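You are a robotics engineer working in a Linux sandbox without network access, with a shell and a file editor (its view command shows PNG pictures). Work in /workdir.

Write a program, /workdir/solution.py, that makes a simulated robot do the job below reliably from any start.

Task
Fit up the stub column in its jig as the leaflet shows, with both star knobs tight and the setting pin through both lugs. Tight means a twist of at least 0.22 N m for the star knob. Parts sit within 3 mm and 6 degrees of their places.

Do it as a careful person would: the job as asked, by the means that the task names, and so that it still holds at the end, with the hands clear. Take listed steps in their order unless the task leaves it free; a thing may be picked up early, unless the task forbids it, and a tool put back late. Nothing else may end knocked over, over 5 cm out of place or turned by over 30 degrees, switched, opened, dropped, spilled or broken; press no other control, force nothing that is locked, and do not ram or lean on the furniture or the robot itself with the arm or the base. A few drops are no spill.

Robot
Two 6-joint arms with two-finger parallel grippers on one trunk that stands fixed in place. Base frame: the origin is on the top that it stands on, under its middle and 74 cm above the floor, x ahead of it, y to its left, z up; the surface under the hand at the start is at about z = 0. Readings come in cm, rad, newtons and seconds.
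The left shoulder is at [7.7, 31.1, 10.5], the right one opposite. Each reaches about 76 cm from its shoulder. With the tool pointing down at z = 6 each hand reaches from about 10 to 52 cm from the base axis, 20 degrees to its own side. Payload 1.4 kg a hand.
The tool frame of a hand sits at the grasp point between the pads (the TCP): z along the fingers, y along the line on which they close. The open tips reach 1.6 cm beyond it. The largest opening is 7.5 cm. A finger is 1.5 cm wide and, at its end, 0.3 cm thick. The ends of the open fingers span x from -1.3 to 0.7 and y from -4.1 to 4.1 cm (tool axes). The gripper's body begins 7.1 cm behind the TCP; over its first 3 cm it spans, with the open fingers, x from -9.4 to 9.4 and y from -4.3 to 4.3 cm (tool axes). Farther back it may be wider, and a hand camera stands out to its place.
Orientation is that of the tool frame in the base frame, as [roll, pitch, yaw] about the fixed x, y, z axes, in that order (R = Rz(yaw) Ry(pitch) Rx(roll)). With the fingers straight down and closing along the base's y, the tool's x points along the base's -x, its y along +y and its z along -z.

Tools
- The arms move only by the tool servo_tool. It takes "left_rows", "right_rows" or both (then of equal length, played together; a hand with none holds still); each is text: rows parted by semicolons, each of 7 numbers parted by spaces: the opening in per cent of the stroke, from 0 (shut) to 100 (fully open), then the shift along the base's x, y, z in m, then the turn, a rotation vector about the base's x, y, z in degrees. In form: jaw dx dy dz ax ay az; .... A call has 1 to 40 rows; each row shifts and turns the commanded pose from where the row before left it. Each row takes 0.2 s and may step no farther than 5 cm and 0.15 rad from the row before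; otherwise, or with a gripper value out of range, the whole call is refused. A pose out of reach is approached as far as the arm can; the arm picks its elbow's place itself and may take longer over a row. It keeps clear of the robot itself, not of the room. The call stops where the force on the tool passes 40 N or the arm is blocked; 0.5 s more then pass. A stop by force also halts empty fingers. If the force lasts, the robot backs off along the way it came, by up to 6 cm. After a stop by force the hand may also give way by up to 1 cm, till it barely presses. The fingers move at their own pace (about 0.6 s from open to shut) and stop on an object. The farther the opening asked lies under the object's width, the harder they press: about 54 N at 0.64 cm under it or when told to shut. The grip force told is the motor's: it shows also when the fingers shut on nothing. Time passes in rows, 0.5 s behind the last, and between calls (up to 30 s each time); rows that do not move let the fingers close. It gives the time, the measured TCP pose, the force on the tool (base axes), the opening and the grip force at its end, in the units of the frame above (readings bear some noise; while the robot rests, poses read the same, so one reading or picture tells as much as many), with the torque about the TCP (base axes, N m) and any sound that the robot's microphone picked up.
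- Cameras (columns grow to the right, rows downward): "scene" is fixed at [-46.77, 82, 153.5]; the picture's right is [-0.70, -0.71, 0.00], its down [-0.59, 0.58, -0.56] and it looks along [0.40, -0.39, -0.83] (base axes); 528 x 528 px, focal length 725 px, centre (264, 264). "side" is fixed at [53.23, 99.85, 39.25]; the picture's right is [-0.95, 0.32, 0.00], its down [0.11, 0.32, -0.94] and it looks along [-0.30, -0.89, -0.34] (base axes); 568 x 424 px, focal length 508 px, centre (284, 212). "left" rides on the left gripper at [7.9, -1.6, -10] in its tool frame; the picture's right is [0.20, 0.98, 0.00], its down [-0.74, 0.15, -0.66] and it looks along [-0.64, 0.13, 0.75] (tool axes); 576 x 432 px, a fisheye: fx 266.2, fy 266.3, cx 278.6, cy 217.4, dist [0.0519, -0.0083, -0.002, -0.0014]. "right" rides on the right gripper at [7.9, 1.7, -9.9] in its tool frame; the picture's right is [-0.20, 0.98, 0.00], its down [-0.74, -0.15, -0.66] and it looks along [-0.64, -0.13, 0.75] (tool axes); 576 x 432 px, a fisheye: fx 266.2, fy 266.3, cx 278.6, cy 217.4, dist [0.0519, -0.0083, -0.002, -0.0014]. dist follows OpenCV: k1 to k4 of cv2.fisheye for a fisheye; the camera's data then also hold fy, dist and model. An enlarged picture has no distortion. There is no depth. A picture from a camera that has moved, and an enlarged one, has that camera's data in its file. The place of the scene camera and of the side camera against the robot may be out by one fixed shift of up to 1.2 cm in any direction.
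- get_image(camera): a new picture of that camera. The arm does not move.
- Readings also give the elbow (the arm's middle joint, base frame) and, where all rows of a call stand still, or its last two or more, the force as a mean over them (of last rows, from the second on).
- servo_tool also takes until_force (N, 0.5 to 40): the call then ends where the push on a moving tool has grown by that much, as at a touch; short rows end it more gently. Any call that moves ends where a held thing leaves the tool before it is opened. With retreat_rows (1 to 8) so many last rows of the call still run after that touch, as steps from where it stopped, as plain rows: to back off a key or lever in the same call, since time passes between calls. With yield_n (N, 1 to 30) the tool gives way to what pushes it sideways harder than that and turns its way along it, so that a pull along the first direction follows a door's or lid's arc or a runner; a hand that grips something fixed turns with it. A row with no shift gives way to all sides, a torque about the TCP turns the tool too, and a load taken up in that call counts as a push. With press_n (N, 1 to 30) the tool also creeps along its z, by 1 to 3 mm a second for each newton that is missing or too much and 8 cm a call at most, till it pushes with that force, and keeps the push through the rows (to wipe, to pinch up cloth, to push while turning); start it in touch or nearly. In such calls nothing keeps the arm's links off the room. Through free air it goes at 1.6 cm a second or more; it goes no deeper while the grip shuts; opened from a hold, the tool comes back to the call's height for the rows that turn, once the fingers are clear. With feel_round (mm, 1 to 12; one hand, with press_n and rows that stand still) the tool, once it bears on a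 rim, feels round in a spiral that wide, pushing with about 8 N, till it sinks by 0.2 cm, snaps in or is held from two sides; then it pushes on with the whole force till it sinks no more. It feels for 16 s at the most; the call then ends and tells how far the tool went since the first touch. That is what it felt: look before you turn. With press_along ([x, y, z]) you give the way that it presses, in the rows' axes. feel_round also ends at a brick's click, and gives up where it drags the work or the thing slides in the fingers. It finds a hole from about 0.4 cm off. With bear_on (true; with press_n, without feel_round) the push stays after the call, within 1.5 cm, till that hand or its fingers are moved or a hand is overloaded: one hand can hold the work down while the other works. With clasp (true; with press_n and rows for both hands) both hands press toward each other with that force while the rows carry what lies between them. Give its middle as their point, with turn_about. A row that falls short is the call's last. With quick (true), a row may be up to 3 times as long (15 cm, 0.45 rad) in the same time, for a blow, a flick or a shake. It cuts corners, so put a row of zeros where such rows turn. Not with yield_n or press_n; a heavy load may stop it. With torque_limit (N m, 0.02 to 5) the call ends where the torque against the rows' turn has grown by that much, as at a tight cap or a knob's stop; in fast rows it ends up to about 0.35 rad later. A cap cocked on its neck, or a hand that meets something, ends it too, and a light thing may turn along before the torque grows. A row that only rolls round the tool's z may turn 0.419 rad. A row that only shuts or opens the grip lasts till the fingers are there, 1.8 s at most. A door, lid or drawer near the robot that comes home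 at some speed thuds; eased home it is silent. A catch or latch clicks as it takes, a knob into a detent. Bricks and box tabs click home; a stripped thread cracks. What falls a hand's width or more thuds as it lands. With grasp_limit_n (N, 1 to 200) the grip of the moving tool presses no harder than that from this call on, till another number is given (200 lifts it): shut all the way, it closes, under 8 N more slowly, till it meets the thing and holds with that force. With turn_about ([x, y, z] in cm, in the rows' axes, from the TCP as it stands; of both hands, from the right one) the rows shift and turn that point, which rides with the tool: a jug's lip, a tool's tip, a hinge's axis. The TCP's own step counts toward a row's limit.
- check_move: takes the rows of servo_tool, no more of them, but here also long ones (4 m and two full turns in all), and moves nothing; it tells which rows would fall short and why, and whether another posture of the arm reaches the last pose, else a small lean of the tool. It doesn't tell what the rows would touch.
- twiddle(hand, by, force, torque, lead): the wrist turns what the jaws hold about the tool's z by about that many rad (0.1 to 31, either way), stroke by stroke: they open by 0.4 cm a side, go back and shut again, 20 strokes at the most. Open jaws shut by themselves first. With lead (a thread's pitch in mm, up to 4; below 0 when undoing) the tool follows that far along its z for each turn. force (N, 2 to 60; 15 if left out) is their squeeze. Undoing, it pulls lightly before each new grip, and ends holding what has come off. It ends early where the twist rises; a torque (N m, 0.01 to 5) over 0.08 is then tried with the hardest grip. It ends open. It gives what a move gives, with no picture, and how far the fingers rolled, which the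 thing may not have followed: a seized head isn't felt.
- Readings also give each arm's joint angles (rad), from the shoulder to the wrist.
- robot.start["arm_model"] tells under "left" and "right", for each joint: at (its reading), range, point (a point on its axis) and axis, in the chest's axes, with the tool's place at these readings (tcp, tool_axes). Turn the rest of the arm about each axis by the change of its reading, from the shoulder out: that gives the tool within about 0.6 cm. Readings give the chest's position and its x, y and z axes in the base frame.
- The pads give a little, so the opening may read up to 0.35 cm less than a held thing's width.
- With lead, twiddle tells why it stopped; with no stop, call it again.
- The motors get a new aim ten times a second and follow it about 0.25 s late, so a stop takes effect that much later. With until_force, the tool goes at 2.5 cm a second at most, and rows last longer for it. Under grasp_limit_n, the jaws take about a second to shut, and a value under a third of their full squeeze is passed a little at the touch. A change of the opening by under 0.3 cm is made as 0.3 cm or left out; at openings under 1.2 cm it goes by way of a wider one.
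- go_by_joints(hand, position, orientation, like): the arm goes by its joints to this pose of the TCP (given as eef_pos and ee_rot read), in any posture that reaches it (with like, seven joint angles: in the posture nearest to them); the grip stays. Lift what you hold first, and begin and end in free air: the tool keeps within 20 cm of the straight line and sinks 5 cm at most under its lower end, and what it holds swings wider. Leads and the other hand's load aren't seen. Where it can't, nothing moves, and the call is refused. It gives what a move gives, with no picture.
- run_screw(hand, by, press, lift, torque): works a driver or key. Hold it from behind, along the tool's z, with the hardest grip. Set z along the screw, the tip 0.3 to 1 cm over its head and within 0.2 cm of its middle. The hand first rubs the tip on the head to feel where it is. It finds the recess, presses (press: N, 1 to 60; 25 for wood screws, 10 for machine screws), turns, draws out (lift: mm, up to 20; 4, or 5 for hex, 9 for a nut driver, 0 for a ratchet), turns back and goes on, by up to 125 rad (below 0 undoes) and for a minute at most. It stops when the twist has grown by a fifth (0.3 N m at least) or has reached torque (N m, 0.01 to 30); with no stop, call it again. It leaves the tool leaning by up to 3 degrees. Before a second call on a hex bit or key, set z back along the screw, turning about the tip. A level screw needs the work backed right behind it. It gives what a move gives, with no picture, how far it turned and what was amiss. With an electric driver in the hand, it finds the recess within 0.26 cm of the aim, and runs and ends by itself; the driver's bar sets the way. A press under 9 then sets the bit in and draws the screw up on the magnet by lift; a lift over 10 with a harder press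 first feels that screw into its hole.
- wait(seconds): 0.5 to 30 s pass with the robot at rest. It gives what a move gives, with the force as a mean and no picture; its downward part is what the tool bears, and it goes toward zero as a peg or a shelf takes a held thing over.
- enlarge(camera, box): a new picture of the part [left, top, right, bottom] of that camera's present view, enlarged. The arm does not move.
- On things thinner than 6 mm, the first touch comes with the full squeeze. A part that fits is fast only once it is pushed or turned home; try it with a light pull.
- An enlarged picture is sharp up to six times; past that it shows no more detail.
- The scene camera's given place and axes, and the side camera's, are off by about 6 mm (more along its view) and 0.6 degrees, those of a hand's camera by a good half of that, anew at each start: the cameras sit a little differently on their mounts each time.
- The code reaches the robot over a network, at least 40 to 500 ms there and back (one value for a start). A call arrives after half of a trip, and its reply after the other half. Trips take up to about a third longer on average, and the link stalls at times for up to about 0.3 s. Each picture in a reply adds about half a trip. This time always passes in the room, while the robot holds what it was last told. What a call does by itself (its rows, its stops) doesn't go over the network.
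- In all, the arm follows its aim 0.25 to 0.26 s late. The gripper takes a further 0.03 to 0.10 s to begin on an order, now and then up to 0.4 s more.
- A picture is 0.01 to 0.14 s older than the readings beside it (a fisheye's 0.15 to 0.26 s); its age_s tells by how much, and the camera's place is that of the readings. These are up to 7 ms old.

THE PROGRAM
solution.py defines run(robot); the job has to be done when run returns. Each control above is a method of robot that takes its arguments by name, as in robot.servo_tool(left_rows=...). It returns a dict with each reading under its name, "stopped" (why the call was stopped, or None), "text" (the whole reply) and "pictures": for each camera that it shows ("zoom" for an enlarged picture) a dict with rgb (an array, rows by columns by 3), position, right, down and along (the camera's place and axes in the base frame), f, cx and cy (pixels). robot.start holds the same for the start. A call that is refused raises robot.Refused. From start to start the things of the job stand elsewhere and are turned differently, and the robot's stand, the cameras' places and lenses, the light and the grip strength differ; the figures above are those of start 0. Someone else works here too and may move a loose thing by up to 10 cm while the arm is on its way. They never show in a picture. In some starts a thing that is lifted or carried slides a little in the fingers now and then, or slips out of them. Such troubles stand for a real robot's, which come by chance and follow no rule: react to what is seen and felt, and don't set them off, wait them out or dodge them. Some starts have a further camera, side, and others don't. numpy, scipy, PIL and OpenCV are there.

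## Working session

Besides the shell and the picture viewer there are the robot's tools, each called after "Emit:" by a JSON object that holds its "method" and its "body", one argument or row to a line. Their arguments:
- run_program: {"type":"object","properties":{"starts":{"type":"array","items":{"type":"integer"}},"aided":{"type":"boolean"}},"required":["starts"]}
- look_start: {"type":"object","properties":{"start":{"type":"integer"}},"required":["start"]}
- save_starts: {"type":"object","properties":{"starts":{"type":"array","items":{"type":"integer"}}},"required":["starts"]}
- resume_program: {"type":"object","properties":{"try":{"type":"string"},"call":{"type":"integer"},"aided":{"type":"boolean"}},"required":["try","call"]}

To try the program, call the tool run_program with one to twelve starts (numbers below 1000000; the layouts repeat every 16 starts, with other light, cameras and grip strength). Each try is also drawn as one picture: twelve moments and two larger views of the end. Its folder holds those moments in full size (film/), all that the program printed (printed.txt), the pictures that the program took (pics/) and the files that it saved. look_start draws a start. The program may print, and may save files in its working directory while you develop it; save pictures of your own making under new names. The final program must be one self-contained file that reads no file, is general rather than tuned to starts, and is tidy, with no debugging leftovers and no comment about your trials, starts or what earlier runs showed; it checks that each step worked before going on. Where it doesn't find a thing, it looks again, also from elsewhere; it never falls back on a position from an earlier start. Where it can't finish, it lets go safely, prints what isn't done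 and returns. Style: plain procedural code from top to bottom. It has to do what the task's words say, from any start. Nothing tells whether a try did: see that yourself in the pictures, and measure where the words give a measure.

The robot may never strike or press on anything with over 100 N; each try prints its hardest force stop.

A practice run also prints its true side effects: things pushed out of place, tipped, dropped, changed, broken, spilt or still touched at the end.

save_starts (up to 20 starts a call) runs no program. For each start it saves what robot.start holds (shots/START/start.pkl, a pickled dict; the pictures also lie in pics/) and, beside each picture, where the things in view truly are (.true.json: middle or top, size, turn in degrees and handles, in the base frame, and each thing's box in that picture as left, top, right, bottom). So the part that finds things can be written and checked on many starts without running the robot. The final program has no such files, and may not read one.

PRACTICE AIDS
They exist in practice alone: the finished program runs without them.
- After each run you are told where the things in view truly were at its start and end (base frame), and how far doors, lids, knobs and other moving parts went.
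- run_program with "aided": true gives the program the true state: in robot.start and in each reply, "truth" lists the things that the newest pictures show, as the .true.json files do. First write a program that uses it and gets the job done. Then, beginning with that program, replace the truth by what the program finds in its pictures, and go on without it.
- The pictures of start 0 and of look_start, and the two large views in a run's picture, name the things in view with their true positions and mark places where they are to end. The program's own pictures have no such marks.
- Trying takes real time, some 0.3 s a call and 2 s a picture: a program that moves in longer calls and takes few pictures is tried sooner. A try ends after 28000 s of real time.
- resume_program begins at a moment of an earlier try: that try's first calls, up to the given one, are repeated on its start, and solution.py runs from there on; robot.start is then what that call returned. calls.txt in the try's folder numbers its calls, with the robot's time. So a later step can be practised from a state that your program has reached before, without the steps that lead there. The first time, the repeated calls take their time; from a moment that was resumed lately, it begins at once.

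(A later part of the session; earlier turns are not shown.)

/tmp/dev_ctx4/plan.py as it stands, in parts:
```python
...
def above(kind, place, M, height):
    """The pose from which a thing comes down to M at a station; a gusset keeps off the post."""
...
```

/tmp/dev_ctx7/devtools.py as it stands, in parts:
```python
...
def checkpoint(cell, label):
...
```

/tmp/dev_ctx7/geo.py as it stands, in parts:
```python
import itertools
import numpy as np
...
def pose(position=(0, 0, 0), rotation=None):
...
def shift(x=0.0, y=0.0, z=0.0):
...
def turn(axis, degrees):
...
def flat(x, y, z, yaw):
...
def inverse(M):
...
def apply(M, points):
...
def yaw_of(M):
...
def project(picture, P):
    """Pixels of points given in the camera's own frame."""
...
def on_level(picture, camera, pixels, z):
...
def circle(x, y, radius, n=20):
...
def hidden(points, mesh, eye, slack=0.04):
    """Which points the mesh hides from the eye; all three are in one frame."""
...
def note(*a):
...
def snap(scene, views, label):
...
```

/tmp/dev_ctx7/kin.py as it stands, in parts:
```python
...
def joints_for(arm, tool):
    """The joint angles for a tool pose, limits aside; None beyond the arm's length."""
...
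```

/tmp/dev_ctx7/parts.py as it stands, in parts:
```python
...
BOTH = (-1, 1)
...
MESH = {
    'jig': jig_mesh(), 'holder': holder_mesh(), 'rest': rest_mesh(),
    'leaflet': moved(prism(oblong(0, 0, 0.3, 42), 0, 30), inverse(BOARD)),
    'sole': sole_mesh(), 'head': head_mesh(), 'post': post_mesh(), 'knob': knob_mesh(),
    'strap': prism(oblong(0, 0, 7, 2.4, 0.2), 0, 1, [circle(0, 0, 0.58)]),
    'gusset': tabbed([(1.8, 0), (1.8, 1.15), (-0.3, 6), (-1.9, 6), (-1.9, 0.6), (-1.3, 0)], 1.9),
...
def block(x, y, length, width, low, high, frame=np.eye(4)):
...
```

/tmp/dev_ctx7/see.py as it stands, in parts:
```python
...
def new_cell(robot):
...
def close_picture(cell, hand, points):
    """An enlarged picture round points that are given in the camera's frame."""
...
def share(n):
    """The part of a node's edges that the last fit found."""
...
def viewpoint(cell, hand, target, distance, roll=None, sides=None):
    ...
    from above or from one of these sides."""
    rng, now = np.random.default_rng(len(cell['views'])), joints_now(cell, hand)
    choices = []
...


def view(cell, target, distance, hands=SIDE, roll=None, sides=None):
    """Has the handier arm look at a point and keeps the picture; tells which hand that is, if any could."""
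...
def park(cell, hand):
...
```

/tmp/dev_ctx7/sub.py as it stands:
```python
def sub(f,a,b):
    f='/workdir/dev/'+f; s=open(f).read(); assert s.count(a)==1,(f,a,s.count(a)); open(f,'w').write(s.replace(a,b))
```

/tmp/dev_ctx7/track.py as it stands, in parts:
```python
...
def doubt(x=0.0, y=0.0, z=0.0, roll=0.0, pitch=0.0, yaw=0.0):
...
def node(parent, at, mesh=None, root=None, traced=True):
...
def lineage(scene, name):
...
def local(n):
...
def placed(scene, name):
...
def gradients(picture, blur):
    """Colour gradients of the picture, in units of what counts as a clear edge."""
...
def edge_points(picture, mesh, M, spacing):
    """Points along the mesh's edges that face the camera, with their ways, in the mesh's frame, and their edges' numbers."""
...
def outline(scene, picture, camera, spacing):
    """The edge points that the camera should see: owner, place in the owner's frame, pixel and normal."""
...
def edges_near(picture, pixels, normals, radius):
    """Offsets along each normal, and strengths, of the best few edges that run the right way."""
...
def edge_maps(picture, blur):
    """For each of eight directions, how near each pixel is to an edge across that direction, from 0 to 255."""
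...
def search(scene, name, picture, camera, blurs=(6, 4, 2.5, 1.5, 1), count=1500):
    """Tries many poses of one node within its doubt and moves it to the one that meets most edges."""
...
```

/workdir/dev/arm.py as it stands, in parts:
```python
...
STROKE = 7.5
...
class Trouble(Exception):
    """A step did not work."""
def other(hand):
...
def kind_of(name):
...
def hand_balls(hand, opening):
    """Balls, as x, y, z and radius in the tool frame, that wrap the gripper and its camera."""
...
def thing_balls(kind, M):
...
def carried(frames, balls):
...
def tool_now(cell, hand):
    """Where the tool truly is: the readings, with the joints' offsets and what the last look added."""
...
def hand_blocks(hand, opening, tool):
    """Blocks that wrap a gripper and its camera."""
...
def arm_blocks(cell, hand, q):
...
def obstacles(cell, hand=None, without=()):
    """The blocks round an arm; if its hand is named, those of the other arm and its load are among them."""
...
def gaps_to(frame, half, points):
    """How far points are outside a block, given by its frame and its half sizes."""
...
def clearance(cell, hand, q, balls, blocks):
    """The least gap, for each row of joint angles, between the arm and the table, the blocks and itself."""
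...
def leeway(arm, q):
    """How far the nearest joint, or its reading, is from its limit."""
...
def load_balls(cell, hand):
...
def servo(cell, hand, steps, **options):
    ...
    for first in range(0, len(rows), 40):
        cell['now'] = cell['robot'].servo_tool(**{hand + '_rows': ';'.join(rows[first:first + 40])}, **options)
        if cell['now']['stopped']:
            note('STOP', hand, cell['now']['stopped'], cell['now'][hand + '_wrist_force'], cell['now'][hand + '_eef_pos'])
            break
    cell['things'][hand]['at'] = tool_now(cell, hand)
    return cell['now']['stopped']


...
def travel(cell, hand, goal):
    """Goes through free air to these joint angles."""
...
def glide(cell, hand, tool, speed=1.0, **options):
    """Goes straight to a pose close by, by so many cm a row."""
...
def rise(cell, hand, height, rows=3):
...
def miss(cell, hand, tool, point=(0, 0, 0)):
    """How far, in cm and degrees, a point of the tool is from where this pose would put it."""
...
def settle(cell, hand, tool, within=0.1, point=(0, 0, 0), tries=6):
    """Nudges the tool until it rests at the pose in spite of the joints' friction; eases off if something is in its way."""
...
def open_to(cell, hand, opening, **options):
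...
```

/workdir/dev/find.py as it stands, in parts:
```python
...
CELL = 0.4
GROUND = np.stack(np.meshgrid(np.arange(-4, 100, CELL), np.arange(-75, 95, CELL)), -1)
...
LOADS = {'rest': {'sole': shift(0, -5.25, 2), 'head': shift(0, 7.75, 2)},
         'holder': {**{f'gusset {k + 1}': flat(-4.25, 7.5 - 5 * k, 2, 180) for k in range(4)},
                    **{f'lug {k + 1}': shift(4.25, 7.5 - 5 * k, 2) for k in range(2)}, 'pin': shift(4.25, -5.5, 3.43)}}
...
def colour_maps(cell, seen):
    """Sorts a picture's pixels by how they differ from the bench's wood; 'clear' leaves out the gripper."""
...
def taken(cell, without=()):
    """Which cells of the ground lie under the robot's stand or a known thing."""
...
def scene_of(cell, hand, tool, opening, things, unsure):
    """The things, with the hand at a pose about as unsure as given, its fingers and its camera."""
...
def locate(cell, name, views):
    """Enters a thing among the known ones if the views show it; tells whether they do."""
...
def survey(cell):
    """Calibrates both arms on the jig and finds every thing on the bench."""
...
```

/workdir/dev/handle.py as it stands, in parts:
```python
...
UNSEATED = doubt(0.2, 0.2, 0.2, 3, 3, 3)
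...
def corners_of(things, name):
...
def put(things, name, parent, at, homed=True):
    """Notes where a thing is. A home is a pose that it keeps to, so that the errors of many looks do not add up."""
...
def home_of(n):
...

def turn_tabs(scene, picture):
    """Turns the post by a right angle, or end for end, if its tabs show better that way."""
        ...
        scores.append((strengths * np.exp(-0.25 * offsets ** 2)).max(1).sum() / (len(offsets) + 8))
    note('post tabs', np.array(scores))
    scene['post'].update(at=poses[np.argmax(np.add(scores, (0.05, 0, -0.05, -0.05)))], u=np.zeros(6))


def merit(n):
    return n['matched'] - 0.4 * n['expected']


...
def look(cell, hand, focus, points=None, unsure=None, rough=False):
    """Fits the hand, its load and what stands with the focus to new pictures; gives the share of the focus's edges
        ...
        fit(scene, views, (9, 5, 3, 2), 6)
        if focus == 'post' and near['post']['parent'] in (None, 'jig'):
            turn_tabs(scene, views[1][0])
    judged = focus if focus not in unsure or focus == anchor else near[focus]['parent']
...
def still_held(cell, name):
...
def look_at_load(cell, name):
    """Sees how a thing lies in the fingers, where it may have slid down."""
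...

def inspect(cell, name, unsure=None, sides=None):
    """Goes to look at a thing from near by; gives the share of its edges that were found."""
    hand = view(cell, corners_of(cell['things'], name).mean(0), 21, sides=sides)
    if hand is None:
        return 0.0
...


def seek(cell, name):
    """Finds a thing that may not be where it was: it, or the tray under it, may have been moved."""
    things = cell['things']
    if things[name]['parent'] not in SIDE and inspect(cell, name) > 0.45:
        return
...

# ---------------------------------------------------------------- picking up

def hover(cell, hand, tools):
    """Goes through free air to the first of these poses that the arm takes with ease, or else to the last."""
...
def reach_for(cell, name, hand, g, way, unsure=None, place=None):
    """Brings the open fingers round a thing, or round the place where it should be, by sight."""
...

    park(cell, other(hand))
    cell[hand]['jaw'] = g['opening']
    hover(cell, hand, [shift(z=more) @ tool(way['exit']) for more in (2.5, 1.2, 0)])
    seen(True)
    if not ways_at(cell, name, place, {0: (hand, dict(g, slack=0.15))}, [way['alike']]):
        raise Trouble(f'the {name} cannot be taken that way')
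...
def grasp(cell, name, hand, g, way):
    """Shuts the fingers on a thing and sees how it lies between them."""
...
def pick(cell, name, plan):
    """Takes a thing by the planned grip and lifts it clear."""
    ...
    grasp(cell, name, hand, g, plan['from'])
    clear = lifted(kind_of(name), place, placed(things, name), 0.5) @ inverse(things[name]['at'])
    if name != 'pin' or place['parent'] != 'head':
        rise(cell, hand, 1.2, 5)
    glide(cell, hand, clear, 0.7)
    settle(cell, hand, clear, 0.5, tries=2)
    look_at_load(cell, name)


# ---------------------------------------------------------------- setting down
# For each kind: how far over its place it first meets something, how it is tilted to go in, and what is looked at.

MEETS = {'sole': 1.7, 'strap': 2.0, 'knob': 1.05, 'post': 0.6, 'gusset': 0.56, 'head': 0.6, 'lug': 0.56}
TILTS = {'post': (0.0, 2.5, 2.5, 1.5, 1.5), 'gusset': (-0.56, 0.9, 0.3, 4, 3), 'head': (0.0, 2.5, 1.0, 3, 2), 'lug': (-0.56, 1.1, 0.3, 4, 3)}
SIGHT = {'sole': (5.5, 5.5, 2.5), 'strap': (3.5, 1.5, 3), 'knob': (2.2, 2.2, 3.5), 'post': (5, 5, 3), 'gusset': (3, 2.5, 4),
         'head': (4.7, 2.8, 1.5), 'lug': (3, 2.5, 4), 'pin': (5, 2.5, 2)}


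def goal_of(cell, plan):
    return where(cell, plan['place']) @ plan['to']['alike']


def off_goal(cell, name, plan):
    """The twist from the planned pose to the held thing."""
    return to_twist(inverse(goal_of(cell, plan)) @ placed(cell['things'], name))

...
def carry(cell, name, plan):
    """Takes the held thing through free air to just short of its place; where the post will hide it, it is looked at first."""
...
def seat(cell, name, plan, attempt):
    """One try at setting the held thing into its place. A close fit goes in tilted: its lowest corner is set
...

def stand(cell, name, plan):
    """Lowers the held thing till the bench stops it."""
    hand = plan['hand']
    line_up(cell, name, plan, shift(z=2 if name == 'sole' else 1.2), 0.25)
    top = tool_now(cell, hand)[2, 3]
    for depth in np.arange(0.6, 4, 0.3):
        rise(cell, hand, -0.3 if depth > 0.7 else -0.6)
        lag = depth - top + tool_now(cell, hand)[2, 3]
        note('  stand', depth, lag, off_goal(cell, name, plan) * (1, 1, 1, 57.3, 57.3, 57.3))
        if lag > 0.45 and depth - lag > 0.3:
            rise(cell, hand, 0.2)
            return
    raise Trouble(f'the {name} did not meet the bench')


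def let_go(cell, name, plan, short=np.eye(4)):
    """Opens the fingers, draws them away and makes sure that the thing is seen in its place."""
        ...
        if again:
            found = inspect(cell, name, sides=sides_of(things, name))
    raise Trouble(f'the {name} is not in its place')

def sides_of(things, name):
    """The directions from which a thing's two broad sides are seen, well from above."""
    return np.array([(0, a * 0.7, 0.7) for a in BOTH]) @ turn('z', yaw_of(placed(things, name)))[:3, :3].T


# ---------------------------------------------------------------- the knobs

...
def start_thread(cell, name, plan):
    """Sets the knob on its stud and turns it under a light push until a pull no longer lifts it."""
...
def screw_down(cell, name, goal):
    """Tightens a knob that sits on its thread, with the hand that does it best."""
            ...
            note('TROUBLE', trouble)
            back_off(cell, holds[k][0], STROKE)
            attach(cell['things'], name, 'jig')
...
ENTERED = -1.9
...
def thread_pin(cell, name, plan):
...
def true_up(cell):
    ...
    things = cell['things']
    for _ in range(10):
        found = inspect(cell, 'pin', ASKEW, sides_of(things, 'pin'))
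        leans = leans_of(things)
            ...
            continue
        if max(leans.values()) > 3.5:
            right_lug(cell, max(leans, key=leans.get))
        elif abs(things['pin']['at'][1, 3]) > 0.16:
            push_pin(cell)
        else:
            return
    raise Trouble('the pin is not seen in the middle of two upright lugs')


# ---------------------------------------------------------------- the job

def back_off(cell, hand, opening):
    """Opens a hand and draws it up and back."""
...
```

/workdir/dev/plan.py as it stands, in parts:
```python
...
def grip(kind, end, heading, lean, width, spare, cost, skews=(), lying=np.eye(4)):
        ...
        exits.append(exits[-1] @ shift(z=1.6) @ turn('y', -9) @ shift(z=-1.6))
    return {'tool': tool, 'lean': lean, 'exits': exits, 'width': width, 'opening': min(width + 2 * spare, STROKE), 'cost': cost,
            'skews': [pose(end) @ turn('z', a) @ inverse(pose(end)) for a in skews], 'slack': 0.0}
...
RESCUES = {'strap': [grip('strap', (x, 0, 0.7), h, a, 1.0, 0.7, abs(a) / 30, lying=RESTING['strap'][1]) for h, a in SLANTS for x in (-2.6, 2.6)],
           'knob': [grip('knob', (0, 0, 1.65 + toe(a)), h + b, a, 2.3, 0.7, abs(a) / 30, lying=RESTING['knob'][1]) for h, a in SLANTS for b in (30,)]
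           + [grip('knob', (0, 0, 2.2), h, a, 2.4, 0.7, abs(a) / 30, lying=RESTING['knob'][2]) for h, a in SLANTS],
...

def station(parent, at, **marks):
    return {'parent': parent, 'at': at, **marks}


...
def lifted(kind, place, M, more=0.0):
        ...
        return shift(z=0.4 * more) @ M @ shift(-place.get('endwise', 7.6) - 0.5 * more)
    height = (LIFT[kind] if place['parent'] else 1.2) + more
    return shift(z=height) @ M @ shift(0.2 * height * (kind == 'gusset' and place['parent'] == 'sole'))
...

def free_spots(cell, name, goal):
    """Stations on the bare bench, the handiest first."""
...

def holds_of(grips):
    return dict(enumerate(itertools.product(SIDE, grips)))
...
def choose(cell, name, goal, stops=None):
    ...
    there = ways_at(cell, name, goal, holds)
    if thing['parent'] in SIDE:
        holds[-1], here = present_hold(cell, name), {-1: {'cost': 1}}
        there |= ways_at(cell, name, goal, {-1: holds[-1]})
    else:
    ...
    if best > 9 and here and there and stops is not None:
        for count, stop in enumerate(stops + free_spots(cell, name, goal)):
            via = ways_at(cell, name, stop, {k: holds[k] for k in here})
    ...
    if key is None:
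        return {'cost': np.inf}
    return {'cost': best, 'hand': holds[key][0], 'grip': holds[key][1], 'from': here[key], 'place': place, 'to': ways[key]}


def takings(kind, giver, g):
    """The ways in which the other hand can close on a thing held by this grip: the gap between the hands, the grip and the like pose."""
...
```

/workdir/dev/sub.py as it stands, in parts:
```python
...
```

```bash
cd /workdir/dev && cat > /tmp/w/e3.py <<'E'
import sys; sys.path.insert(0,'/workdir/dev')
from sub import sub
f='plan.py'
sub(f,"""return {'tool': tool, 'lean': lean, 'exits': exits,""","""return {'tool': tool, 'lean': lean, 'upright': lying[2, 2] > 0.9, 'exits': exits,""")
sub(f,"""[grip('knob', (0, 0, 1.65 + toe(a)), h + b, a, 2.3, 0.7, abs(a) / 30, lying=RESTING['knob'][1]) for h, a in SLANTS for b in (30,)]""",
"""[grip('knob', (0, 0, 1.7 + toe(a)), h + 30, a, 2.3, 0.7, abs(a) / 30, lying=RESTING['knob'][1]) for h, a in SLANTS]""")
s=open('/workdir/dev/plan.py').read()
s=s[:s.index('def takings(')]+'''def takings(kind, giver, held):
    """The ways in which the other hand can close on a thing that is held by a grip: a cost, its grip's number and the like pose."""
    blocks, found = hand_blocks(giver, held['width'], held['tool']) + hand_blocks(giver, held['opening'], held['tool']), []
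    for (k, g), alike in itertools.product(enumerate(GRIPS[kind]), ALIKE[kind]):
        tools = np.array([alike @ g['tool'] @ shift(z=-back) for back in (0, 1.5, 3, APART)])
        balls = carried(tools, np.vstack([hand_balls(other(giver), g[key]) for key in ('width', 'opening')]))
        gap = min((gaps_to(frame, half, balls[..., :3]) - 1.3 * balls[..., 3]).min() for frame, half in blocks)
        if gap > 0.15 and not g['skews']:
            found.append((1.5 / gap, k, alike))
    return sorted(found, key=lambda entry: entry[0])


def choose_rescue(cell, name):
    """The best way to take up a thing, however it lies, so that the other hand can take it over."""
    kind, plans = kind_of(name), []
    holds = holds_of(GRIPS[kind] + RESCUES.get(kind, []))
    for k, way in ways_at(cell, name, cell['things'][name], holds).items():
        hand, g = holds[k]
        for cost, _, _ in takings(kind, hand, g)[:1]:
            cost += way['cost'] + 2.5 * cell['failures'].count((name, hand, g['lean']))
            plans.append({'cost': cost, 'hand': hand, 'grip': g, 'from': way})
    return min(plans, key=lambda plan: plan['cost'], default={'cost': np.inf})


def choose_meeting(cell, name, goal):
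    """Where two hands best pass a held thing on: the giver's joint angles, and the taker's grip and way."""
    kind, (giver, held) = kind_of(name), present_hold(cell, name)
    taker, rng = other(giver), np.random.default_rng(len(cell['failures']))
    there = ways_at(cell, name, goal, {k: (taker, g) for k, g in enumerate(GRIPS[kind])})
    options = sorted(((cost + there.get(k, {'cost': 8 + GRIPS[kind][k]['cost']})['cost'], GRIPS[kind][k], alike)
                      for cost, k, alike in takings(kind, giver, held)), key=lambda option: option[0])[:8]

    def strain(hand, tool):
        q = [joints_for(cell[hand], tool @ shift(z=-back)) for back in (0, APART)]
        room = min(leeway(cell[hand], angles) for angles in q)
        return (0.5 / room + 0.5 / q[0][2] ** 2, np.array(q)) if room > 0.15 else (np.inf, None)

    choices = []
    for R in Rotation.random(8000, random_state=rng).as_matrix():
        M = pose(rng.uniform((18, -18, 10), (42, 18, 32)), R)
        first, giving = strain(giver, M @ held['tool'])
        for cost, g, alike in options if first < np.inf else []:
            second, taking = strain(taker, M @ alike @ g['tool'])
            choices += [(cost + first + second + M[2, 3] / 10, giving, taking, g, alike)] * int(second < np.inf)
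    blocks = obstacles(cell)
    for cost, giving, taking, g, alike in sorted(choices, key=lambda choice: choice[0]):
        giver_arm = arm_blocks(cell, giver, giving[0])
        if (clearance(cell, giver, giving, load_balls(cell, giver), blocks).min() > 2.5
                and clearance(cell, taker, taking, hand_balls(taker, g['opening']), blocks + giver_arm[:3]).min() > 2.5):
            note('MEET', giver, cost, len(choices), g['lean'], giving[0], taking[0])
            return giving[0], g, {'alike': alike, 'exit': shift(z=-APART)}
    raise Trouble(f'the {name} cannot be passed to the other hand')
'''
open('/workdir/dev/plan.py','w').write(s)
sub(f,'''

def station(''','''
# How far apart along their fingers two hands begin and end when they pass a thing on.
APART = 6.5


def station(''')
sub(f,'''    if thing['parent'] in SIDE:
        holds[-1], here = present_hold(cell, name), {-1: {'cost': 1}}
''','''    if thing['parent'] in SIDE:
        holds[-1], here = present_hold(cell, name), {-1: {'cost': 1}} if thing['grip']['upright'] else {}
''')
sub(f,"""    height = (LIFT[kind] if place['parent'] else 1.2) + more""","""    height = (LIFT[kind] if place['parent'] or place.get('perched') else 1.2) + more""")

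f='handle.py'
s=open('/workdir/dev/handle.py').read()
a=s.index('def seek('); b=s.index('# ---------------------------------------------------------------- picking up')
s=s[:a]+'''# ---------------------------------------------------------------- finding a lost thing

def look_round(cell, target, distance):
    """Looks down on a point; gives the hand and a scene of all known things as it sees them, or nothing if no hand can."""
    hand, things = view(cell, target, distance), cell['things']
    if hand:
        look(cell, hand, 'jig', rough=True)
        known = {name: dict(n, root=None) for name, n in things.items() if lineage(things, name)[-1] not in SIDE}
        return hand, scene_of(cell, hand, tool_now(cell, hand), cell['now'][hand + '_grip_width'], known, None)


def strange(scene, picture, width):
    """The picture without those edges that the known things account for."""
    mask = np.ones(picture['rgb'].shape[:2], np.float32)
    columns, rows = outline(scene, picture, 'camera', 2)['pixels'].astype(int).T
    mask[rows, columns] = 0
    mask = cv2.erode(mask, np.ones((width, width)))[..., None]
    return dict(picture, gradients={blur: [g * mask for g in gradients(picture, blur)] for blur in (0.8, 1.4)})


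def strange_spots(cell, scene, size, near):
    """The places on the bench round which the newest view has the most edges that nothing accounts for."""
    seen, eye = cell['views'][-1], placed(scene, 'camera')
    gx, gy = gradients(strange(scene, seen['picture'], 7), 0.8)
    strength = np.sqrt((gx * gx + gy * gy).sum(2)) * cv2.erode(colour_maps(cell, seen)['clear'], np.ones((7, 7)))
    rows, columns = np.nonzero(strength > 0.8)
    points = on_level(seen['picture'], eye, np.c_[columns, rows], 1.2)
    leaflet = inverse(placed(scene, 'leaflet'))
    points = points[~hidden(apply(leaflet, points), MESH['leaflet'], apply(leaflet, eye[:3, 3]), -1)]
    borders = GROUND[:, 0, 1] - CELL / 2, GROUND[0, :, 0] - CELL / 2
    density = np.pad(np.histogram2d(points[:, 1], points[:, 0], borders)[0], (0, 1)).clip(0, 8)
    density *= cv2.erode(cell['bench'], np.ones((5, 5))) * ~taken(cell, [name for name in cell['things'] if name != 'leaflet'])
    density = cv2.GaussianBlur(density, (0, 0), size / 4 / CELL) / (1 + (np.linalg.norm(GROUND - near[:2], axis=2) / 14) ** 2)
    spots = []
    for _ in range(4):
        spots.append(np.r_[GROUND[np.unravel_index(density.argmax(), density.shape)], 1.2])
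        density[np.linalg.norm(GROUND - spots[-1][:2], axis=2) < 0.5 * size + 2] = 0
    return spots


def guesses(kind, picture, eye, spot):
    """Slides the outlines of a thing, lying in many ways, over an enlarged picture of a spot; gives the poses that meet most edges."""
    small = {'rgb': picture['rgb'][::3, ::3], **{key: picture[key] / 3 for key in ('f', 'cx', 'cy')}}
    maps = np.array([cv2.resize(m, None, fx=1 / 3, fy=1 / 3, interpolation=cv2.INTER_AREA) for m in edge_maps(picture, 5)])
    corners, rng, found = MESH[kind]['edges'][:, 0], np.random.default_rng(0), []
    scale = apply(inverse(eye), spot)[2] / small['f']
    half = 2 * int(1.8 / scale)
    windows = np.lib.stride_tricks.sliding_window_view(np.pad(maps, ((0, 0), (half, half), (half, half))), (2 * half + 1,) * 2, (1, 2))
    for count in range(5000):
        tilt, heading = rng.uniform(-25, 50), rng.uniform(0, 360)
        M = turn('zxz', (rng.uniform(0, 360), max(tilt, 0), heading)) @ RESTING[kind][count % len(RESTING[kind])]
        low, high = apply(M, corners).min(0), apply(M, corners).max(0)
        M = pose(spot - (*(low + high)[:2] / 2, low[2] + 1.2 * rng.choice(BOTH))) @ M
        points, ways, _ = edge_points(small, MESH[kind], inverse(eye) @ M, 4)
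        pixels, ahead = (project(small, apply(inverse(eye) @ M, P)) for P in (points, points + 0.01 * ways))
        bins = np.round(np.arctan2(*((ahead - pixels) * (1, -1)).T) / (np.pi / 8)).astype(int) % 8
        sums = windows[bins, pixels[:, 1].astype(int), pixels[:, 0].astype(int), ::2, ::2].sum(0, dtype=np.int32)
        row, column = np.unravel_index(sums.argmax(), sums.shape)
        aside = eye[:3, :2] @ (2 * np.array([column, row]) - half) * scale
        found.append((sums.max() / 255 - 0.18 * len(pixels), pose(aside) @ M))
    chosen = []
    for _, M in sorted(found, key=lambda entry: -entry[0])[:200]:
        if len(chosen) < 10 and all(np.abs(apply(M, corners) - apply(before, corners)).max() > 1.2 for before in chosen):
            chosen.append(M)
    return chosen


def lying_at(cell, kind, M):
    """Corrects a seen pose by what is known of it: a thing that is nearly level is level, and it rests on something."""
    middle = MESH[kind]['edges'][:, 0].mean(0)
    for rest in RESTING[kind]:
        if (M @ inverse(rest))[2, 2] > 0.996 or kind == 'pin' and abs(M[2, 0]) < 0.09:
            level = turn('z', yaw_of(M @ inverse(rest))) @ rest
            M = pose(apply(M, middle) - apply(level, middle)) @ level
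    points, blocks = thing_balls(kind, M)[:, :3] if kind not in ('knob', 'pin') else apply(M, MESH[kind]['edges'][:, 0]), obstacles(cell)
    for height in np.arange(0.8, -0.8, -0.04):
        lowered = points + (0, 0, height)
        if lowered[:, 2].min() < 0.02 or min(gaps_to(frame, half, lowered).min() for frame, half in blocks) < 0.02:
            return shift(z=height) @ M if height < 0.79 else M
    return M


def recognise(cell, name, spot, size):
    """Looks closely at a spot; enters the thing among the known ones if it lies there, and tells whether it does."""
    kind, looked = kind_of(name), look_round(cell, spot, 16 + size)
    if not looked:
        return False
    hand, scene = looked
    eye, middle = placed(scene, 'camera'), MESH[kind]['edges'][:, 0].mean(0)
    picture = close_picture(cell, hand, apply(inverse(eye), np.c_[circle(*spot[:2], size / 2 + 2.5), np.full(20, spot[2])]))
    picture, fits = strange(scene, picture, 9), []
    for M in guesses(kind, picture, eye, spot):
        frame = pose(apply(M, middle))
        tried = {'camera': node(None, eye), 'frame': node(None, frame, root=doubt(0.25, 0.25, 0.8, 7, 7, 4)),
                 name: node('frame', inverse(frame) @ M, MESH[kind])}
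        search(tried, 'frame', picture, 'camera', blurs=(6, 4, 2.5), count=400)
        fit(tried, [(picture, 'camera')], (6, 4, 3, 2))
        fits.append(tried)
    best = max(fits, key=lambda tried: tried[name]['matched'] - 0.25 * tried[name]['expected'])
    note('RECOGNISE', snap(best, [(picture, 'camera')], name), name, spot, [round(float(share(tried[name])), 2) for tried in fits], share(best[name]), placed(best, name)[:3, 2:].T)
    if share(best[name]) > 0.4:
        M = lying_at(cell, kind, placed(best, name))
        cell['things'][name] = dict(node(None, M, MESH[kind]), perched=apply(M, MESH[kind]['edges'][:, 0])[:, 2].min() > 0.5)
        if inspect(cell, name, sides=np.array([(-0.5, 0, 0.85)])) > 0.5:
            return True
        del cell['things'][name]
    return False


def hunt(cell, name, lost_at):
    """Searches the bench for a thing, outward from where it was lost."""
    cell['things'].pop(name, None)
    size = np.linalg.norm(np.ptp(MESH[kind_of(name)]['edges'][:, 0], axis=0)[np.argsort(np.ptp(MESH[kind_of(name)]['edges'][:, 0], axis=0))[1:]])
    tops = [frame[2, 3] + half[2] for frame, half in obstacles(cell) if gaps_to(frame, half, np.r_[lost_at[:2], frame[2, 3]]) < 1]
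    tried, spots = [], [np.r_[lost_at[:2], max([top for top in tops if top < lost_at[2]], default=0)]] * int(max(tops, default=0) > 9)
    cell['unseen'] = [block(*lost_at[:2], 24, 24, 0, size + 2)]
    for dx, dy in ((0, 0), (-8, 0), (4, 15), (4, -15), (14, 0), (-12, 20), (-12, -20), (0, 35), (0, -35), (0, 0)):
        looked = look_round(cell, (lost_at[0] + dx, lost_at[1] + dy, 0), 28)
        if looked:
            spots += strange_spots(cell, looked[1], size, lost_at + (dx, dy, 0))
            note('SPOTS', np.array(spots)[:, :2].ravel())
        while spots:
            spot = spots.pop(0)
            if sum(np.linalg.norm(spot - before) < 3 for before in tried) < 2:
                tried.append(spot)
                if recognise(cell, name, spot, size):
                    cell['unseen'] = []
                    return
    raise Trouble(f'the {name} was not found')


def find_tray(cell, tray):
    """Finds a tray that has been moved, with what it bears."""
    things = cell['things']
    x, y, _ = things[tray]['at'][:3, 3]
    for part in [part for part in things if tray in lineage(things, part)]:
        del things[part]
    cell['unseen'], first = [block(x, y, 30, 30, 0, 9)], len(cell['views'])
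    for dx, dy in ((0, 0), (-10, 0), (5, 14), (5, -14), (14, 0), (-12, 18), (-12, -18)):
        if view(cell, (x + dx, y + dy, 0), 32) and locate(cell, tray, cell['views'][first:]):
            cell['unseen'] = []
            return
    raise Trouble(f'the {tray} was not found')


def seek(cell, name, places):
    """Finds a thing that is not in a hand: at one of these stations, on a tray that has been moved, or anywhere round about."""
    things = cell['things']
    lost_at = corners_of(things, name).mean(0)
    for place in places:
        put(things, name, place['parent'], home_of(place), place['parent'])
        if np.linalg.norm(corners_of(things, name).mean(0) - lost_at) < 9:
            if inspect(cell, name, sides=sides_of(things, name)) > 0.5:
                return
            if place['parent'] in LOADS and inspect(cell, place['parent'], {name: UNSEATED}) < 0.35:
                find_tray(cell, place['parent'])
                if name in things and inspect(cell, name, sides=sides_of(things, name)) > 0.5:
                    return
    hunt(cell, name, lost_at)


'''+s[b:]
open('/workdir/dev/handle.py','w').write(s)
sub(f,'''    park(cell, other(hand))
    cell[hand]['jaw'] = g['opening']''','''    if place['parent'] != other(hand):
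        park(cell, other(hand))
    cell[hand]['jaw'] = g['opening']''')
sub(f,'''    clear = lifted(kind_of(name), place, placed(things, name), 0.5) @ inverse(things[name]['at'])
    if name != 'pin' or place['parent'] != 'head':
        rise(cell, hand, 1.2, 5)
    glide(cell, hand, clear, 0.7)
    settle(cell, hand, clear, 0.5, tries=2)
    look_at_load(cell, name)
''','''    clear = lifted(kind_of(name), place, placed(things, name), 0.5)
    if name != 'pin' or place['parent'] != 'head':
        rise(cell, hand, 1.2, 5)
    for _ in range(3):
        glide(cell, hand, clear @ inverse(things[name]['at']), 0.7)
        settle(cell, hand, clear @ inverse(things[name]['at']), 0.5, tries=2)
        look_at_load(cell, name)
        if placed(things, name)[2, 3] > clear[2, 3] - 0.6:
            break


def hand_over(cell, name, goal):
    """Passes a held thing to the other hand, which takes it by a grip that suits the goal."""
    giver, held = present_hold(cell, name)
    q, g, way = choose_meeting(cell, name, goal)
    travel(cell, giver, q)
    look_at_load(cell, name)
    reach_for(cell, name, other(giver), g, way)
    grasp(cell, name, other(giver), g, way)
    open_to(cell, giver, held['opening'])
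    glide(cell, giver, tool_now(cell, giver) @ shift(z=-APART), 0.7)
    park(cell, giver)
    look_at_load(cell, name)
''')
E
python /tmp/w/e3.py; grep -n "def back_off" -A75 handle.py | head -5
```

```text
788:def back_off(cell, hand, opening):
789-    """Opens a hand and draws it up and back."""
790-    open_to(cell, hand, opening)
791-    glide(cell, hand, shift(z=2.5) @ tool_now(cell, hand) @ shift(z=-2.5))
792-
```

```bash
cd /workdir/runs; for d in 03[23]*; do echo $d $(grep -h "post tabs\|^PICK post" $d/log.txt | head -8 | sed 's/post tabs//; s/PICK.*/|/' | tr -d '\n' | cut -c1-170); done
```

```text
032_start115 [0.41 0.29]| [0.56 0.2 ] [0.55 0.14] [0.45 0.11] [0.49 0.27] [0.52 0.18] [0.44 0.26]
032_start116 [0.02 0.44]| [0.49 0.09] [0.52 0.1 ] [0.52 0.11] [0.41 0.12]
032_start118 [0.31 0.63]| [0.57 0.03] [0.51 0.05] [0.51 0.04] [0.44 0.04]
032_start119 [0.11 0.5 ]| [0.74 0.19] [0.68 0.22] [0.73 0.15] [0.74 0.06]
032_start123 [0. 0.48]| [0.58 0.1 ] [0.52 0.05] [0.71 0.18] [0.71 0.04] [0.76 0.03] [0.73 0.14]
032_start124 [0.38 0.03]| [0.79 0.46] [0.7 0.38] [0.71 0.14] [0.69 0.14]
033_start128
033_start129 [0.1 0.51]| [0.78 0.18] [0.68 0.29] [0.69 0.15] [0.68 0.11] [0.69 0.1 ]
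033_start130 [0.51 0.37]| [0.53 0.15] [0.5 0.07] [0.47 0.14] [0.4 0.15]
033_start131 [0.51 0.03]| [0.56 0.03] [0.55 0.09] [0.39 0.09] [0.42 0.22] [0.43 0.13]
033_start136 [0.01 0.36]| [0.52 0.05] [0.53 0.06] [0.5 0.05] [0.41 0.05]
033_start137 [0.18 0.61]| [0.55 0.09] [0.53 0.07] [0.49 0.07] [0.43 0.08]
033_start139 [0.22 0.48]| [0.69 0.12] [0.54 0.06] [0.8 0.21] [0.79 0.04] [0.7 0.09]|
033_start142
```

```bash
cd /workdir/dev && cat > /tmp/w/e4.py <<'E'
import sys; sys.path.insert(0,'/workdir/dev')
from sub import sub
f='handle.py'
s=open('/workdir/dev/handle.py').read()
a=s.index('def turn_tabs('); b=s.index('def merit(')
s=s[:a]+'''def turn_tabs(things, scene, picture):
    """Turns the post by a right angle, or end for end, if its tabs show better that way."""
    turns, scores = [end @ turn('z', a) for end in (np.eye(4), shift(z=10) @ turn('x', 180)) for a in (0, 90)], []
    for M in local(scene['post']) @ np.array(turns):
        seen = outline(dict(scene, post=dict(scene['post'], at=M, root=None)), picture, 'camera', 3)
        rows = (seen['owner'] == 'post') & (seen['own'][:, 2] > 10.1) & (M[2, 2] > -0.7)
        offsets, strengths = edges_near(picture, seen['pixels'][rows], seen['normals'][rows], 3) if rows.any() else np.zeros((2, 1, 1))
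        scores.append((strengths * np.exp(-0.25 * offsets ** 2)).max(1).sum() / (len(offsets) + 8))
    note('post tabs', np.array(scores))
    best = turns[np.argmax(np.add(scores, (0.05, 0, -0.05, -0.05)))]
    scene['post'].update(at=local(scene['post']) @ best, u=np.zeros(6))
    things['post']['at'] = things['post']['at'] @ best


'''+s[b:]
a=s.index('def back_off(')
s=s[:a]+'''def back_off(cell, hand):
    """Opens a hand and draws it up and back."""
    open_to(cell, hand, cell[hand]['jaw'] or cell['now'][hand + '_grip_width'] + 1.5)
    glide(cell, hand, shift(z=2.5) @ tool_now(cell, hand) @ shift(z=-2.5))


def set_aside(cell, name):
    """Takes whatever is left in the fingers to the bare bench, lowers it till it is borne and lets it go."""
    things, hand = cell['things'], cell['things'][name]['parent']
    tool = tool_now(cell, hand)
    spots = bare_spots(cell, name, 7, tool[:2, 3])
    with contextlib.suppress(Trouble):
        hover(cell, hand, [flat(*spot, 13, yaw) @ pose(rotation=tool[:3, :3]) for spot in spots for yaw in (0, -40, 40)] + [tool])
    lower(cell, hand, 30)
    put(things, name, None, placed(things, name), False)
    back_off(cell, hand)


def recover(cell, name, plan, source):
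    """Gets the hands clear after a mishap, and finds the thing again unless it is still well in the fingers."""
    things, failure = cell['things'], (name, plan['hand'], plan['grip']['lean'])
    cell['failures'].append(failure)
    holder, places = things[name]['parent'], [source]
    if holder not in SIDE:
        places = [dict(things[name])]
    elif cell['now'][holder + '_grip_width'] < 0.25:
        put(things, name, None, placed(things, name), False)
    elif 'place' in plan and np.linalg.norm(off_goal(cell, name, plan)[:3]) < 8:
        glide(cell, holder, lifted(kind_of(name), plan['place'], goal_of(cell, plan), 0.5) @ inverse(things[name]['at']), 0.7)
    for hand in SIDE:
        if hand != things[name]['parent'] and np.linalg.norm(tool_now(cell, hand)[:3, 3] - placed(things, name)[:3, 3]) < 16:
            back_off(cell, hand)
    if things[name]['parent'] in SIDE and (not still_held(cell, name) or cell['failures'].count(failure) % 3 == 0):
        set_aside(cell, name)
    if things[name]['parent'] not in SIDE:
        seek(cell, name, places)


def deliver(cell, name, plan):
    """Carries a held thing to the planned station and leaves it there."""
    place = plan['place']
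    carry(cell, name, plan)
    cell['plan'] = plan, name
    checkpoint(cell, 'carried ' + name)
    if place['parent'] is None:
        stand(cell, name, plan)
    elif 'strokes' in place:
        start_thread(cell, name, plan)
    elif name == 'pin':
        thread_pin(cell, name, plan)
    elif not any(seat(cell, name, plan, attempt) for attempt in range(5)):
        raise Trouble(f'the {name} did not go into its place')
    let_go(cell, name, plan, shift(ENTERED * (name == 'pin'), 0, 0.95 * ('strokes' in place)))
    note('DONE', name, 't', cell['now']['time'])


def bring(cell, name, goal, stops):
    """Gets a thing to its goal from wherever it is, and begins afresh after a mishap."""
    source = dict(cell['things'][name])
    for _ in range(16):
        plan = choose(cell, name, goal, stops) or choose_rescue(cell, name)
        if not plan:
            raise Trouble(f'no hand can take the {name} as it lies')
        try:
            if not still_held(cell, name):
                source = dict(cell['things'][name])
                pick(cell, name, plan)
            if 'place' not in plan:
                hand_over(cell, name, goal)
                continue
            deliver(cell, name, plan)
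            if plan['place'] is goal:
                return
        except Trouble as trouble:
            note('TROUBLE', trouble, cell['now']['stopped'], cell['now']['text'][-300:] if cell['now']['stopped'] else '')
            cell['plan'] = plan, name, source
            checkpoint(cell, f"trouble {len(cell['failures'])}")
            recover(cell, name, plan, source)
    raise Trouble(f'the {name} could not be brought to its place')


def fit_up(cell):
    """Does the leaflet's steps in their order; among like parts, the hardest place comes first."""
    for kind, goals in GOALS.items():
        goals = [goal for k, goal in enumerate(goals) if (kind, k) not in cell['done'].values()]
        while goals:
            names = [name for name in cell['things'] if kind_of(name) == kind and name not in cell['done']]
            if kind == 'post':
                seek(cell, 'post', [dict(cell['things']['post'])])
            costs = [{name: choose(cell, name, goal).get('cost', np.inf) for name in names} for goal in goals]
            k = int(np.argmax([min(cost.values()) for cost in costs]))
            goal, costs = goals.pop(k), costs[k]
            stops = goals if kind == 'gusset' else []
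            if min(costs.values()) > 9:
                costs = {name: choose(cell, name, goal, stops).get('cost', np.inf) for name in names}
            name = min(costs, key=costs.get)
            bring(cell, name, goal, stops)
            if kind == 'knob':
                screw_down(cell, name, goal)
            cell['done'][name] = kind, [g is goal for g in GOALS[kind]].index(True)
            checkpoint(cell, name)
    true_up(cell)


def run(robot):
    cell = new_cell(robot)
    try:
        survey(cell)
        fit_up(cell)
        print('The column is fitted up, with both knobs tight and the pin through both lugs.')
    except (Trouble, ValueError, KeyError) as trouble:
        undone = [kind for kind, goals in GOALS.items() if sum(kind_of(name) == kind for name in cell['done']) < len(goals)]
        print(f"Stopped, as {trouble}. Not done: {', '.join(undone or ['centring the pin'])}.")
        for name in [name for name, thing in cell['things'].items() if thing['parent'] in SIDE]:
            set_aside(cell, name)
    for hand in SIDE:
        with contextlib.suppress(Trouble):
            park(cell, hand)
'''
open('/workdir/dev/handle.py','w').write(s)
sub(f,"turn_tabs(scene, views[1][0])","turn_tabs(things, scene, views[1][0])")
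sub(f,"near['post']['parent'] in (None, 'jig')","near['post']['parent'] is None")
sub(f,"""    if not ways_at(cell, name, place, {0: (hand, dict(g, slack=0.15))}, [way['alike']]):""",
"""    if miss(cell, hand, tool(way['exit']))[1] > 25 or not ways_at(cell, name, place, {0: (hand, dict(g, slack=0.15))}, [way['alike']]):""")
sub(f,'''    top = tool_now(cell, hand)[2, 3]
    for depth in np.arange(0.6, 4, 0.3):
        rise(cell, hand, -0.3 if depth > 0.7 else -0.6)
        lag = depth - top + tool_now(cell, hand)[2, 3]
        note('  stand', depth, lag, off_goal(cell, name, plan) * (1, 1, 1, 57.3, 57.3, 57.3))
        if lag > 0.45 and depth - lag > 0.3:
            rise(cell, hand, 0.2)
            return
    raise Trouble(f'the {name} did not meet the bench')
''','''    if not lower(cell, plan['hand'], 4):
        raise Trouble(f'the {name} did not meet the bench')
''')
sub(f,'''def stand(cell, name, plan):
    """Lowers the held thing till the bench stops it."""
    hand = plan['hand']
''','''def lower(cell, hand, most):
    """Lowers a hand by small steps till something stops it; tells whether something did."""
    heights = [tool_now(cell, hand)[2, 3]]
    rise(cell, hand, -0.3)
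    for _ in np.arange(0, most, 0.3):
        rise(cell, hand, -0.3)
        heights.append(tool_now(cell, hand)[2, 3])
        note('  stand', heights[0] - heights[-1])
        if len(heights) > 3 and heights[-3] - heights[-1] < 0.2:
            rise(cell, hand, 0.25)
            return True
    return False


def stand(cell, name, plan):
    """Sets the held thing on the bare bench."""
''')
sub(f,"back_off(cell, holds[k][0], STROKE)","back_off(cell, holds[k][0])")
sub(f,'''        if max(leans.values()) > 3.5:
            right_lug(cell, max(leans, key=leans.get))
        elif abs(things['pin']['at'][1, 3]) > 0.16:
            push_pin(cell)
        else:
            return
''','''        try:
            if max(leans.values()) > 3.5:
                right_lug(cell, max(leans, key=leans.get))
            elif abs(things['pin']['at'][1, 3]) > 0.16:
                push_pin(cell)
            else:
                return
        except Trouble as trouble:
            note('TROUBLE', trouble)
            for hand in SIDE:
                glide(cell, hand, shift(z=2.5) @ tool_now(cell, hand) @ shift(z=-2.5))
''')
sub(f,"""    for _ in range(10):
        found = inspect(cell, 'pin'""","""    for _ in range(14):
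        found = inspect(cell, 'pin'""")
sub(f,'''            if inspect(cell, name, sides=sides_of(things, name)) > 0.5:
                return
            if place['parent'] in LOADS and inspect(cell, place['parent'], {name: UNSEATED}) < 0.35:
                find_tray(cell, place['parent'])
                if name in things and inspect(cell, name, sides=sides_of(things, name)) > 0.5:
                    return
''','''            if inspect(cell, name) > 0.47:
                return
            if place['parent'] in LOADS and inspect(cell, place['parent'], {name: UNSEATED}) < 0.35:
                find_tray(cell, place['parent'])
                if name in things and inspect(cell, name) > 0.47:
                    return
''')
sub(f,'''def inspect(cell, name, unsure=None, sides=None):
    """Goes to look at a thing from near by; gives the share of its edges that were found."""
    hand = view(cell, corners_of(cell['things'], name).mean(0), 21, sides=sides)
''','''def inspect(cell, name, unsure=None):
    """Goes to look at a thing from near by and from one of its broad sides; gives the share of its edges that were found."""
    sides = np.array([(0, a * 0.6, 0.8) for a in BOTH]) @ turn('z', yaw_of(placed(cell['things'], name)))[:3, :3].T
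    hand = view(cell, corners_of(cell['things'], name).mean(0), 21, sides=None if name in ('post', *LOADS) else sides)
''')
sub(f,"inspect(cell, name, sides=np.array([(-0.5, 0, 0.85)]))","inspect(cell, name)")
sub(f,"found = inspect(cell, name, sides=sides_of(things, name))","found = inspect(cell, name)")
sub(f,"inspect(cell, 'pin', ASKEW, sides_of(things, 'pin'))","inspect(cell, 'pin', ASKEW)")
sub(f,'''def sides_of(things, name):
    """The directions from which a thing's two broad sides are seen, well from above."""
    return np.array([(0, a * 0.7, 0.7) for a in BOTH]) @ turn('z', yaw_of(placed(things, name)))[:3, :3].T


''','')
sub(f,"(0, a * 0.6, 0.8)","(0, a * 0.7, 0.7)")
sub(f,"""    size = np.linalg.norm(np.ptp(MESH[kind_of(name)]['edges'][:, 0], axis=0)[np.argsort(np.ptp(MESH[kind_of(name)]['edges'][:, 0], axis=0))[1:]])
""","""    size = np.linalg.norm(np.sort(np.ptp(MESH[kind_of(name)]['edges'][:, 0], axis=0))[1:])
""")
f='plan.py'
s=open('/workdir/dev/plan.py').read()
a=s.index('def free_spots('); b=s.index('def holds_of(')
s=s[:a]+'''def bare_spots(cell, name, radius, near):
    """Points of the bench with so much room round them for a thing, the handiest first."""
    room = cv2.distanceTransform((cell['bench'] * ~taken(cell, [name])).astype(np.uint8), cv2.DIST_L2, 5) * CELL
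    spots = GROUND[::8, 32::8][room[::8, 32::8] > max(radius, {'sole': 10.5, 'head': 6.5}.get(name, 0))]
    reach = np.linalg.norm(spots[:, None] - [(6, 30), (6, -30)], axis=2).min(1)
    start, end = (np.linalg.norm(spots - point, axis=1) for point in (placed(cell['things'], name)[:2, 3], near))
    chosen = []
    for spot in spots[np.argsort(end + 0.3 * start + 2 * np.maximum(22 - reach, 0))]:
        if len(chosen) < 70 and all(np.linalg.norm(spot - before) > 5 for before in chosen):
            chosen.append(spot)
    return chosen


def bench_stops(cell, name, goal):
    """Stations on the bare bench at which a thing can wait for a new grip."""
    kind = kind_of(name)
    spots = bare_spots(cell, name, 4.8, where(cell, goal)[:2, 3]) if kind in FOOT else []
    return [station(None, flat(*spot, FOOT[kind], yaw)) for spot in spots for yaw in range(0, 360 // len(ALIKE[kind]), 30)]


'''+s[b:]
open('/workdir/dev/plan.py','w').write(s)
sub(f,"stops + free_spots(cell, name, goal)","stops + bench_stops(cell, name, goal)")
sub(f,"""        return {'cost': np.inf}
""","""        return {}
""")
sub(f,'''    kind, plans = kind_of(name), []
    holds = holds_of(GRIPS[kind] + RESCUES.get(kind, []))
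''','''    kind, plans = kind_of(name), []
    if cell['things'][name]['parent'] in SIDE:
        return dict(zip(('hand', 'grip'), present_hold(cell, name)))
    holds = holds_of(GRIPS[kind] + RESCUES.get(kind, []))
''')
sub(f,"default={'cost': np.inf})\n\n\ndef choose_meeting","default={})\n\n\ndef choose_meeting")
sub('geo.py','import itertools','import contextlib\nimport itertools')
sub('see.py','''    park(cell, other(hand))
    travel(cell, hand, q)
''','''    try:
        park(cell, other(hand))
        travel(cell, hand, q)
    except Trouble:
        return None
''')
sub('see.py',"np.random.default_rng(len(cell['views'])), joints_now","np.random.default_rng(int(cell['now']['time'])), joints_now")
sub('arm.py','''        cell['now'] = cell['robot'].servo_tool(**{hand + '_rows': ';'.join(rows[first:first + 40])}, **options)
''','''        try:
            cell['now'] = cell['robot'].servo_tool(**{hand + '_rows': ';'.join(rows[first:first + 40])}, **options)
        except cell['robot'].Refused as refusal:
            note('REFUSED', refusal)
            return str(refusal)
''')
E
python /tmp/w/e4.py; grep -h "  stand" /workdir/runs/033_start129/log.txt | head -12; grep -n "\['cost'\]" t4.py why.py
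```

```text
  stand 0.6 0.19 [0.04 0.12 0.45 0.59 0.03 0.18]
  stand 0.9 0.49 [-0.14  0.16  0.47  0.78  0.74  0.26]
  stand 0.6 0.31 [ 0.11  0.01  0.69 -0.15 -0.98 -0.04]
  stand 0.9 -0.06 [ 0.05  0.02  0.01 -0.04 -0.64 -0.11]
  stand 1.2 0.13 [ 0.04  0.01 -0.1  -0.04 -0.64 -0.11]
  stand 1.5 0.42 [ 0.05  0.02 -0.1  -0.04 -0.75 -0.11]
  stand 1.8 0.75 [ 0.2  -0.02 -0.07 -0.21 -1.15 -0.06]
  stand 0.6 0.12 [-0.13  0.07  0.52  0.2   0.09  0.08]
  stand 0.9 0.14 [-0.14  0.07  0.24  0.2   0.09  0.08]
  stand 1.2 0.39 [-0.26  0.2   0.2   0.5   0.41  0.09]
  stand 1.5 0.69 [-0.34  0.29  0.19  0.8   0.68  0.09]
  stand 0.6 0.03 [0.02 0.07 0.36 0.   0.32 0.11]
t4.py:25:            k=int(np.argmax([min(choose(cell,n,g)['cost'] for n in names) for g in goals])); goal=goals.pop(k)
t4.py:27:            p,n=min(((choose(cell,n,goal),n) for n in names),key=lambda e:e[0]['cost'])
t4.py:28:            if p['cost']>9: p,n=min(((choose(cell,n,goal,stops),n) for n in names),key=lambda e:e[0]['cost'])
t4.py:31:                if p['cost']==np.inf: s+='FAIL'; break
t4.py:32:                s+=f"{p['hand'][0]}{p['grip']['lean']}{'/%d'%p['to']['stroke'] if p['to']['stroke'] else ''}({p['cost']:.0f})"
why.py:24:            if min([w['cost'] for w in ways_at(cell,n,cell['things'][n],dict(enumerate(itertools.product(SIDE,GRIPS[kind])))).values()]+[99])>5: print(arg,'start',n); why(cell,n,cell['things'][n])
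why.py:26:            if min(choose(cell,n,goal)['cost'] for n in name)>9: print(arg,' goal',k); why(cell,name[0],goal)
```

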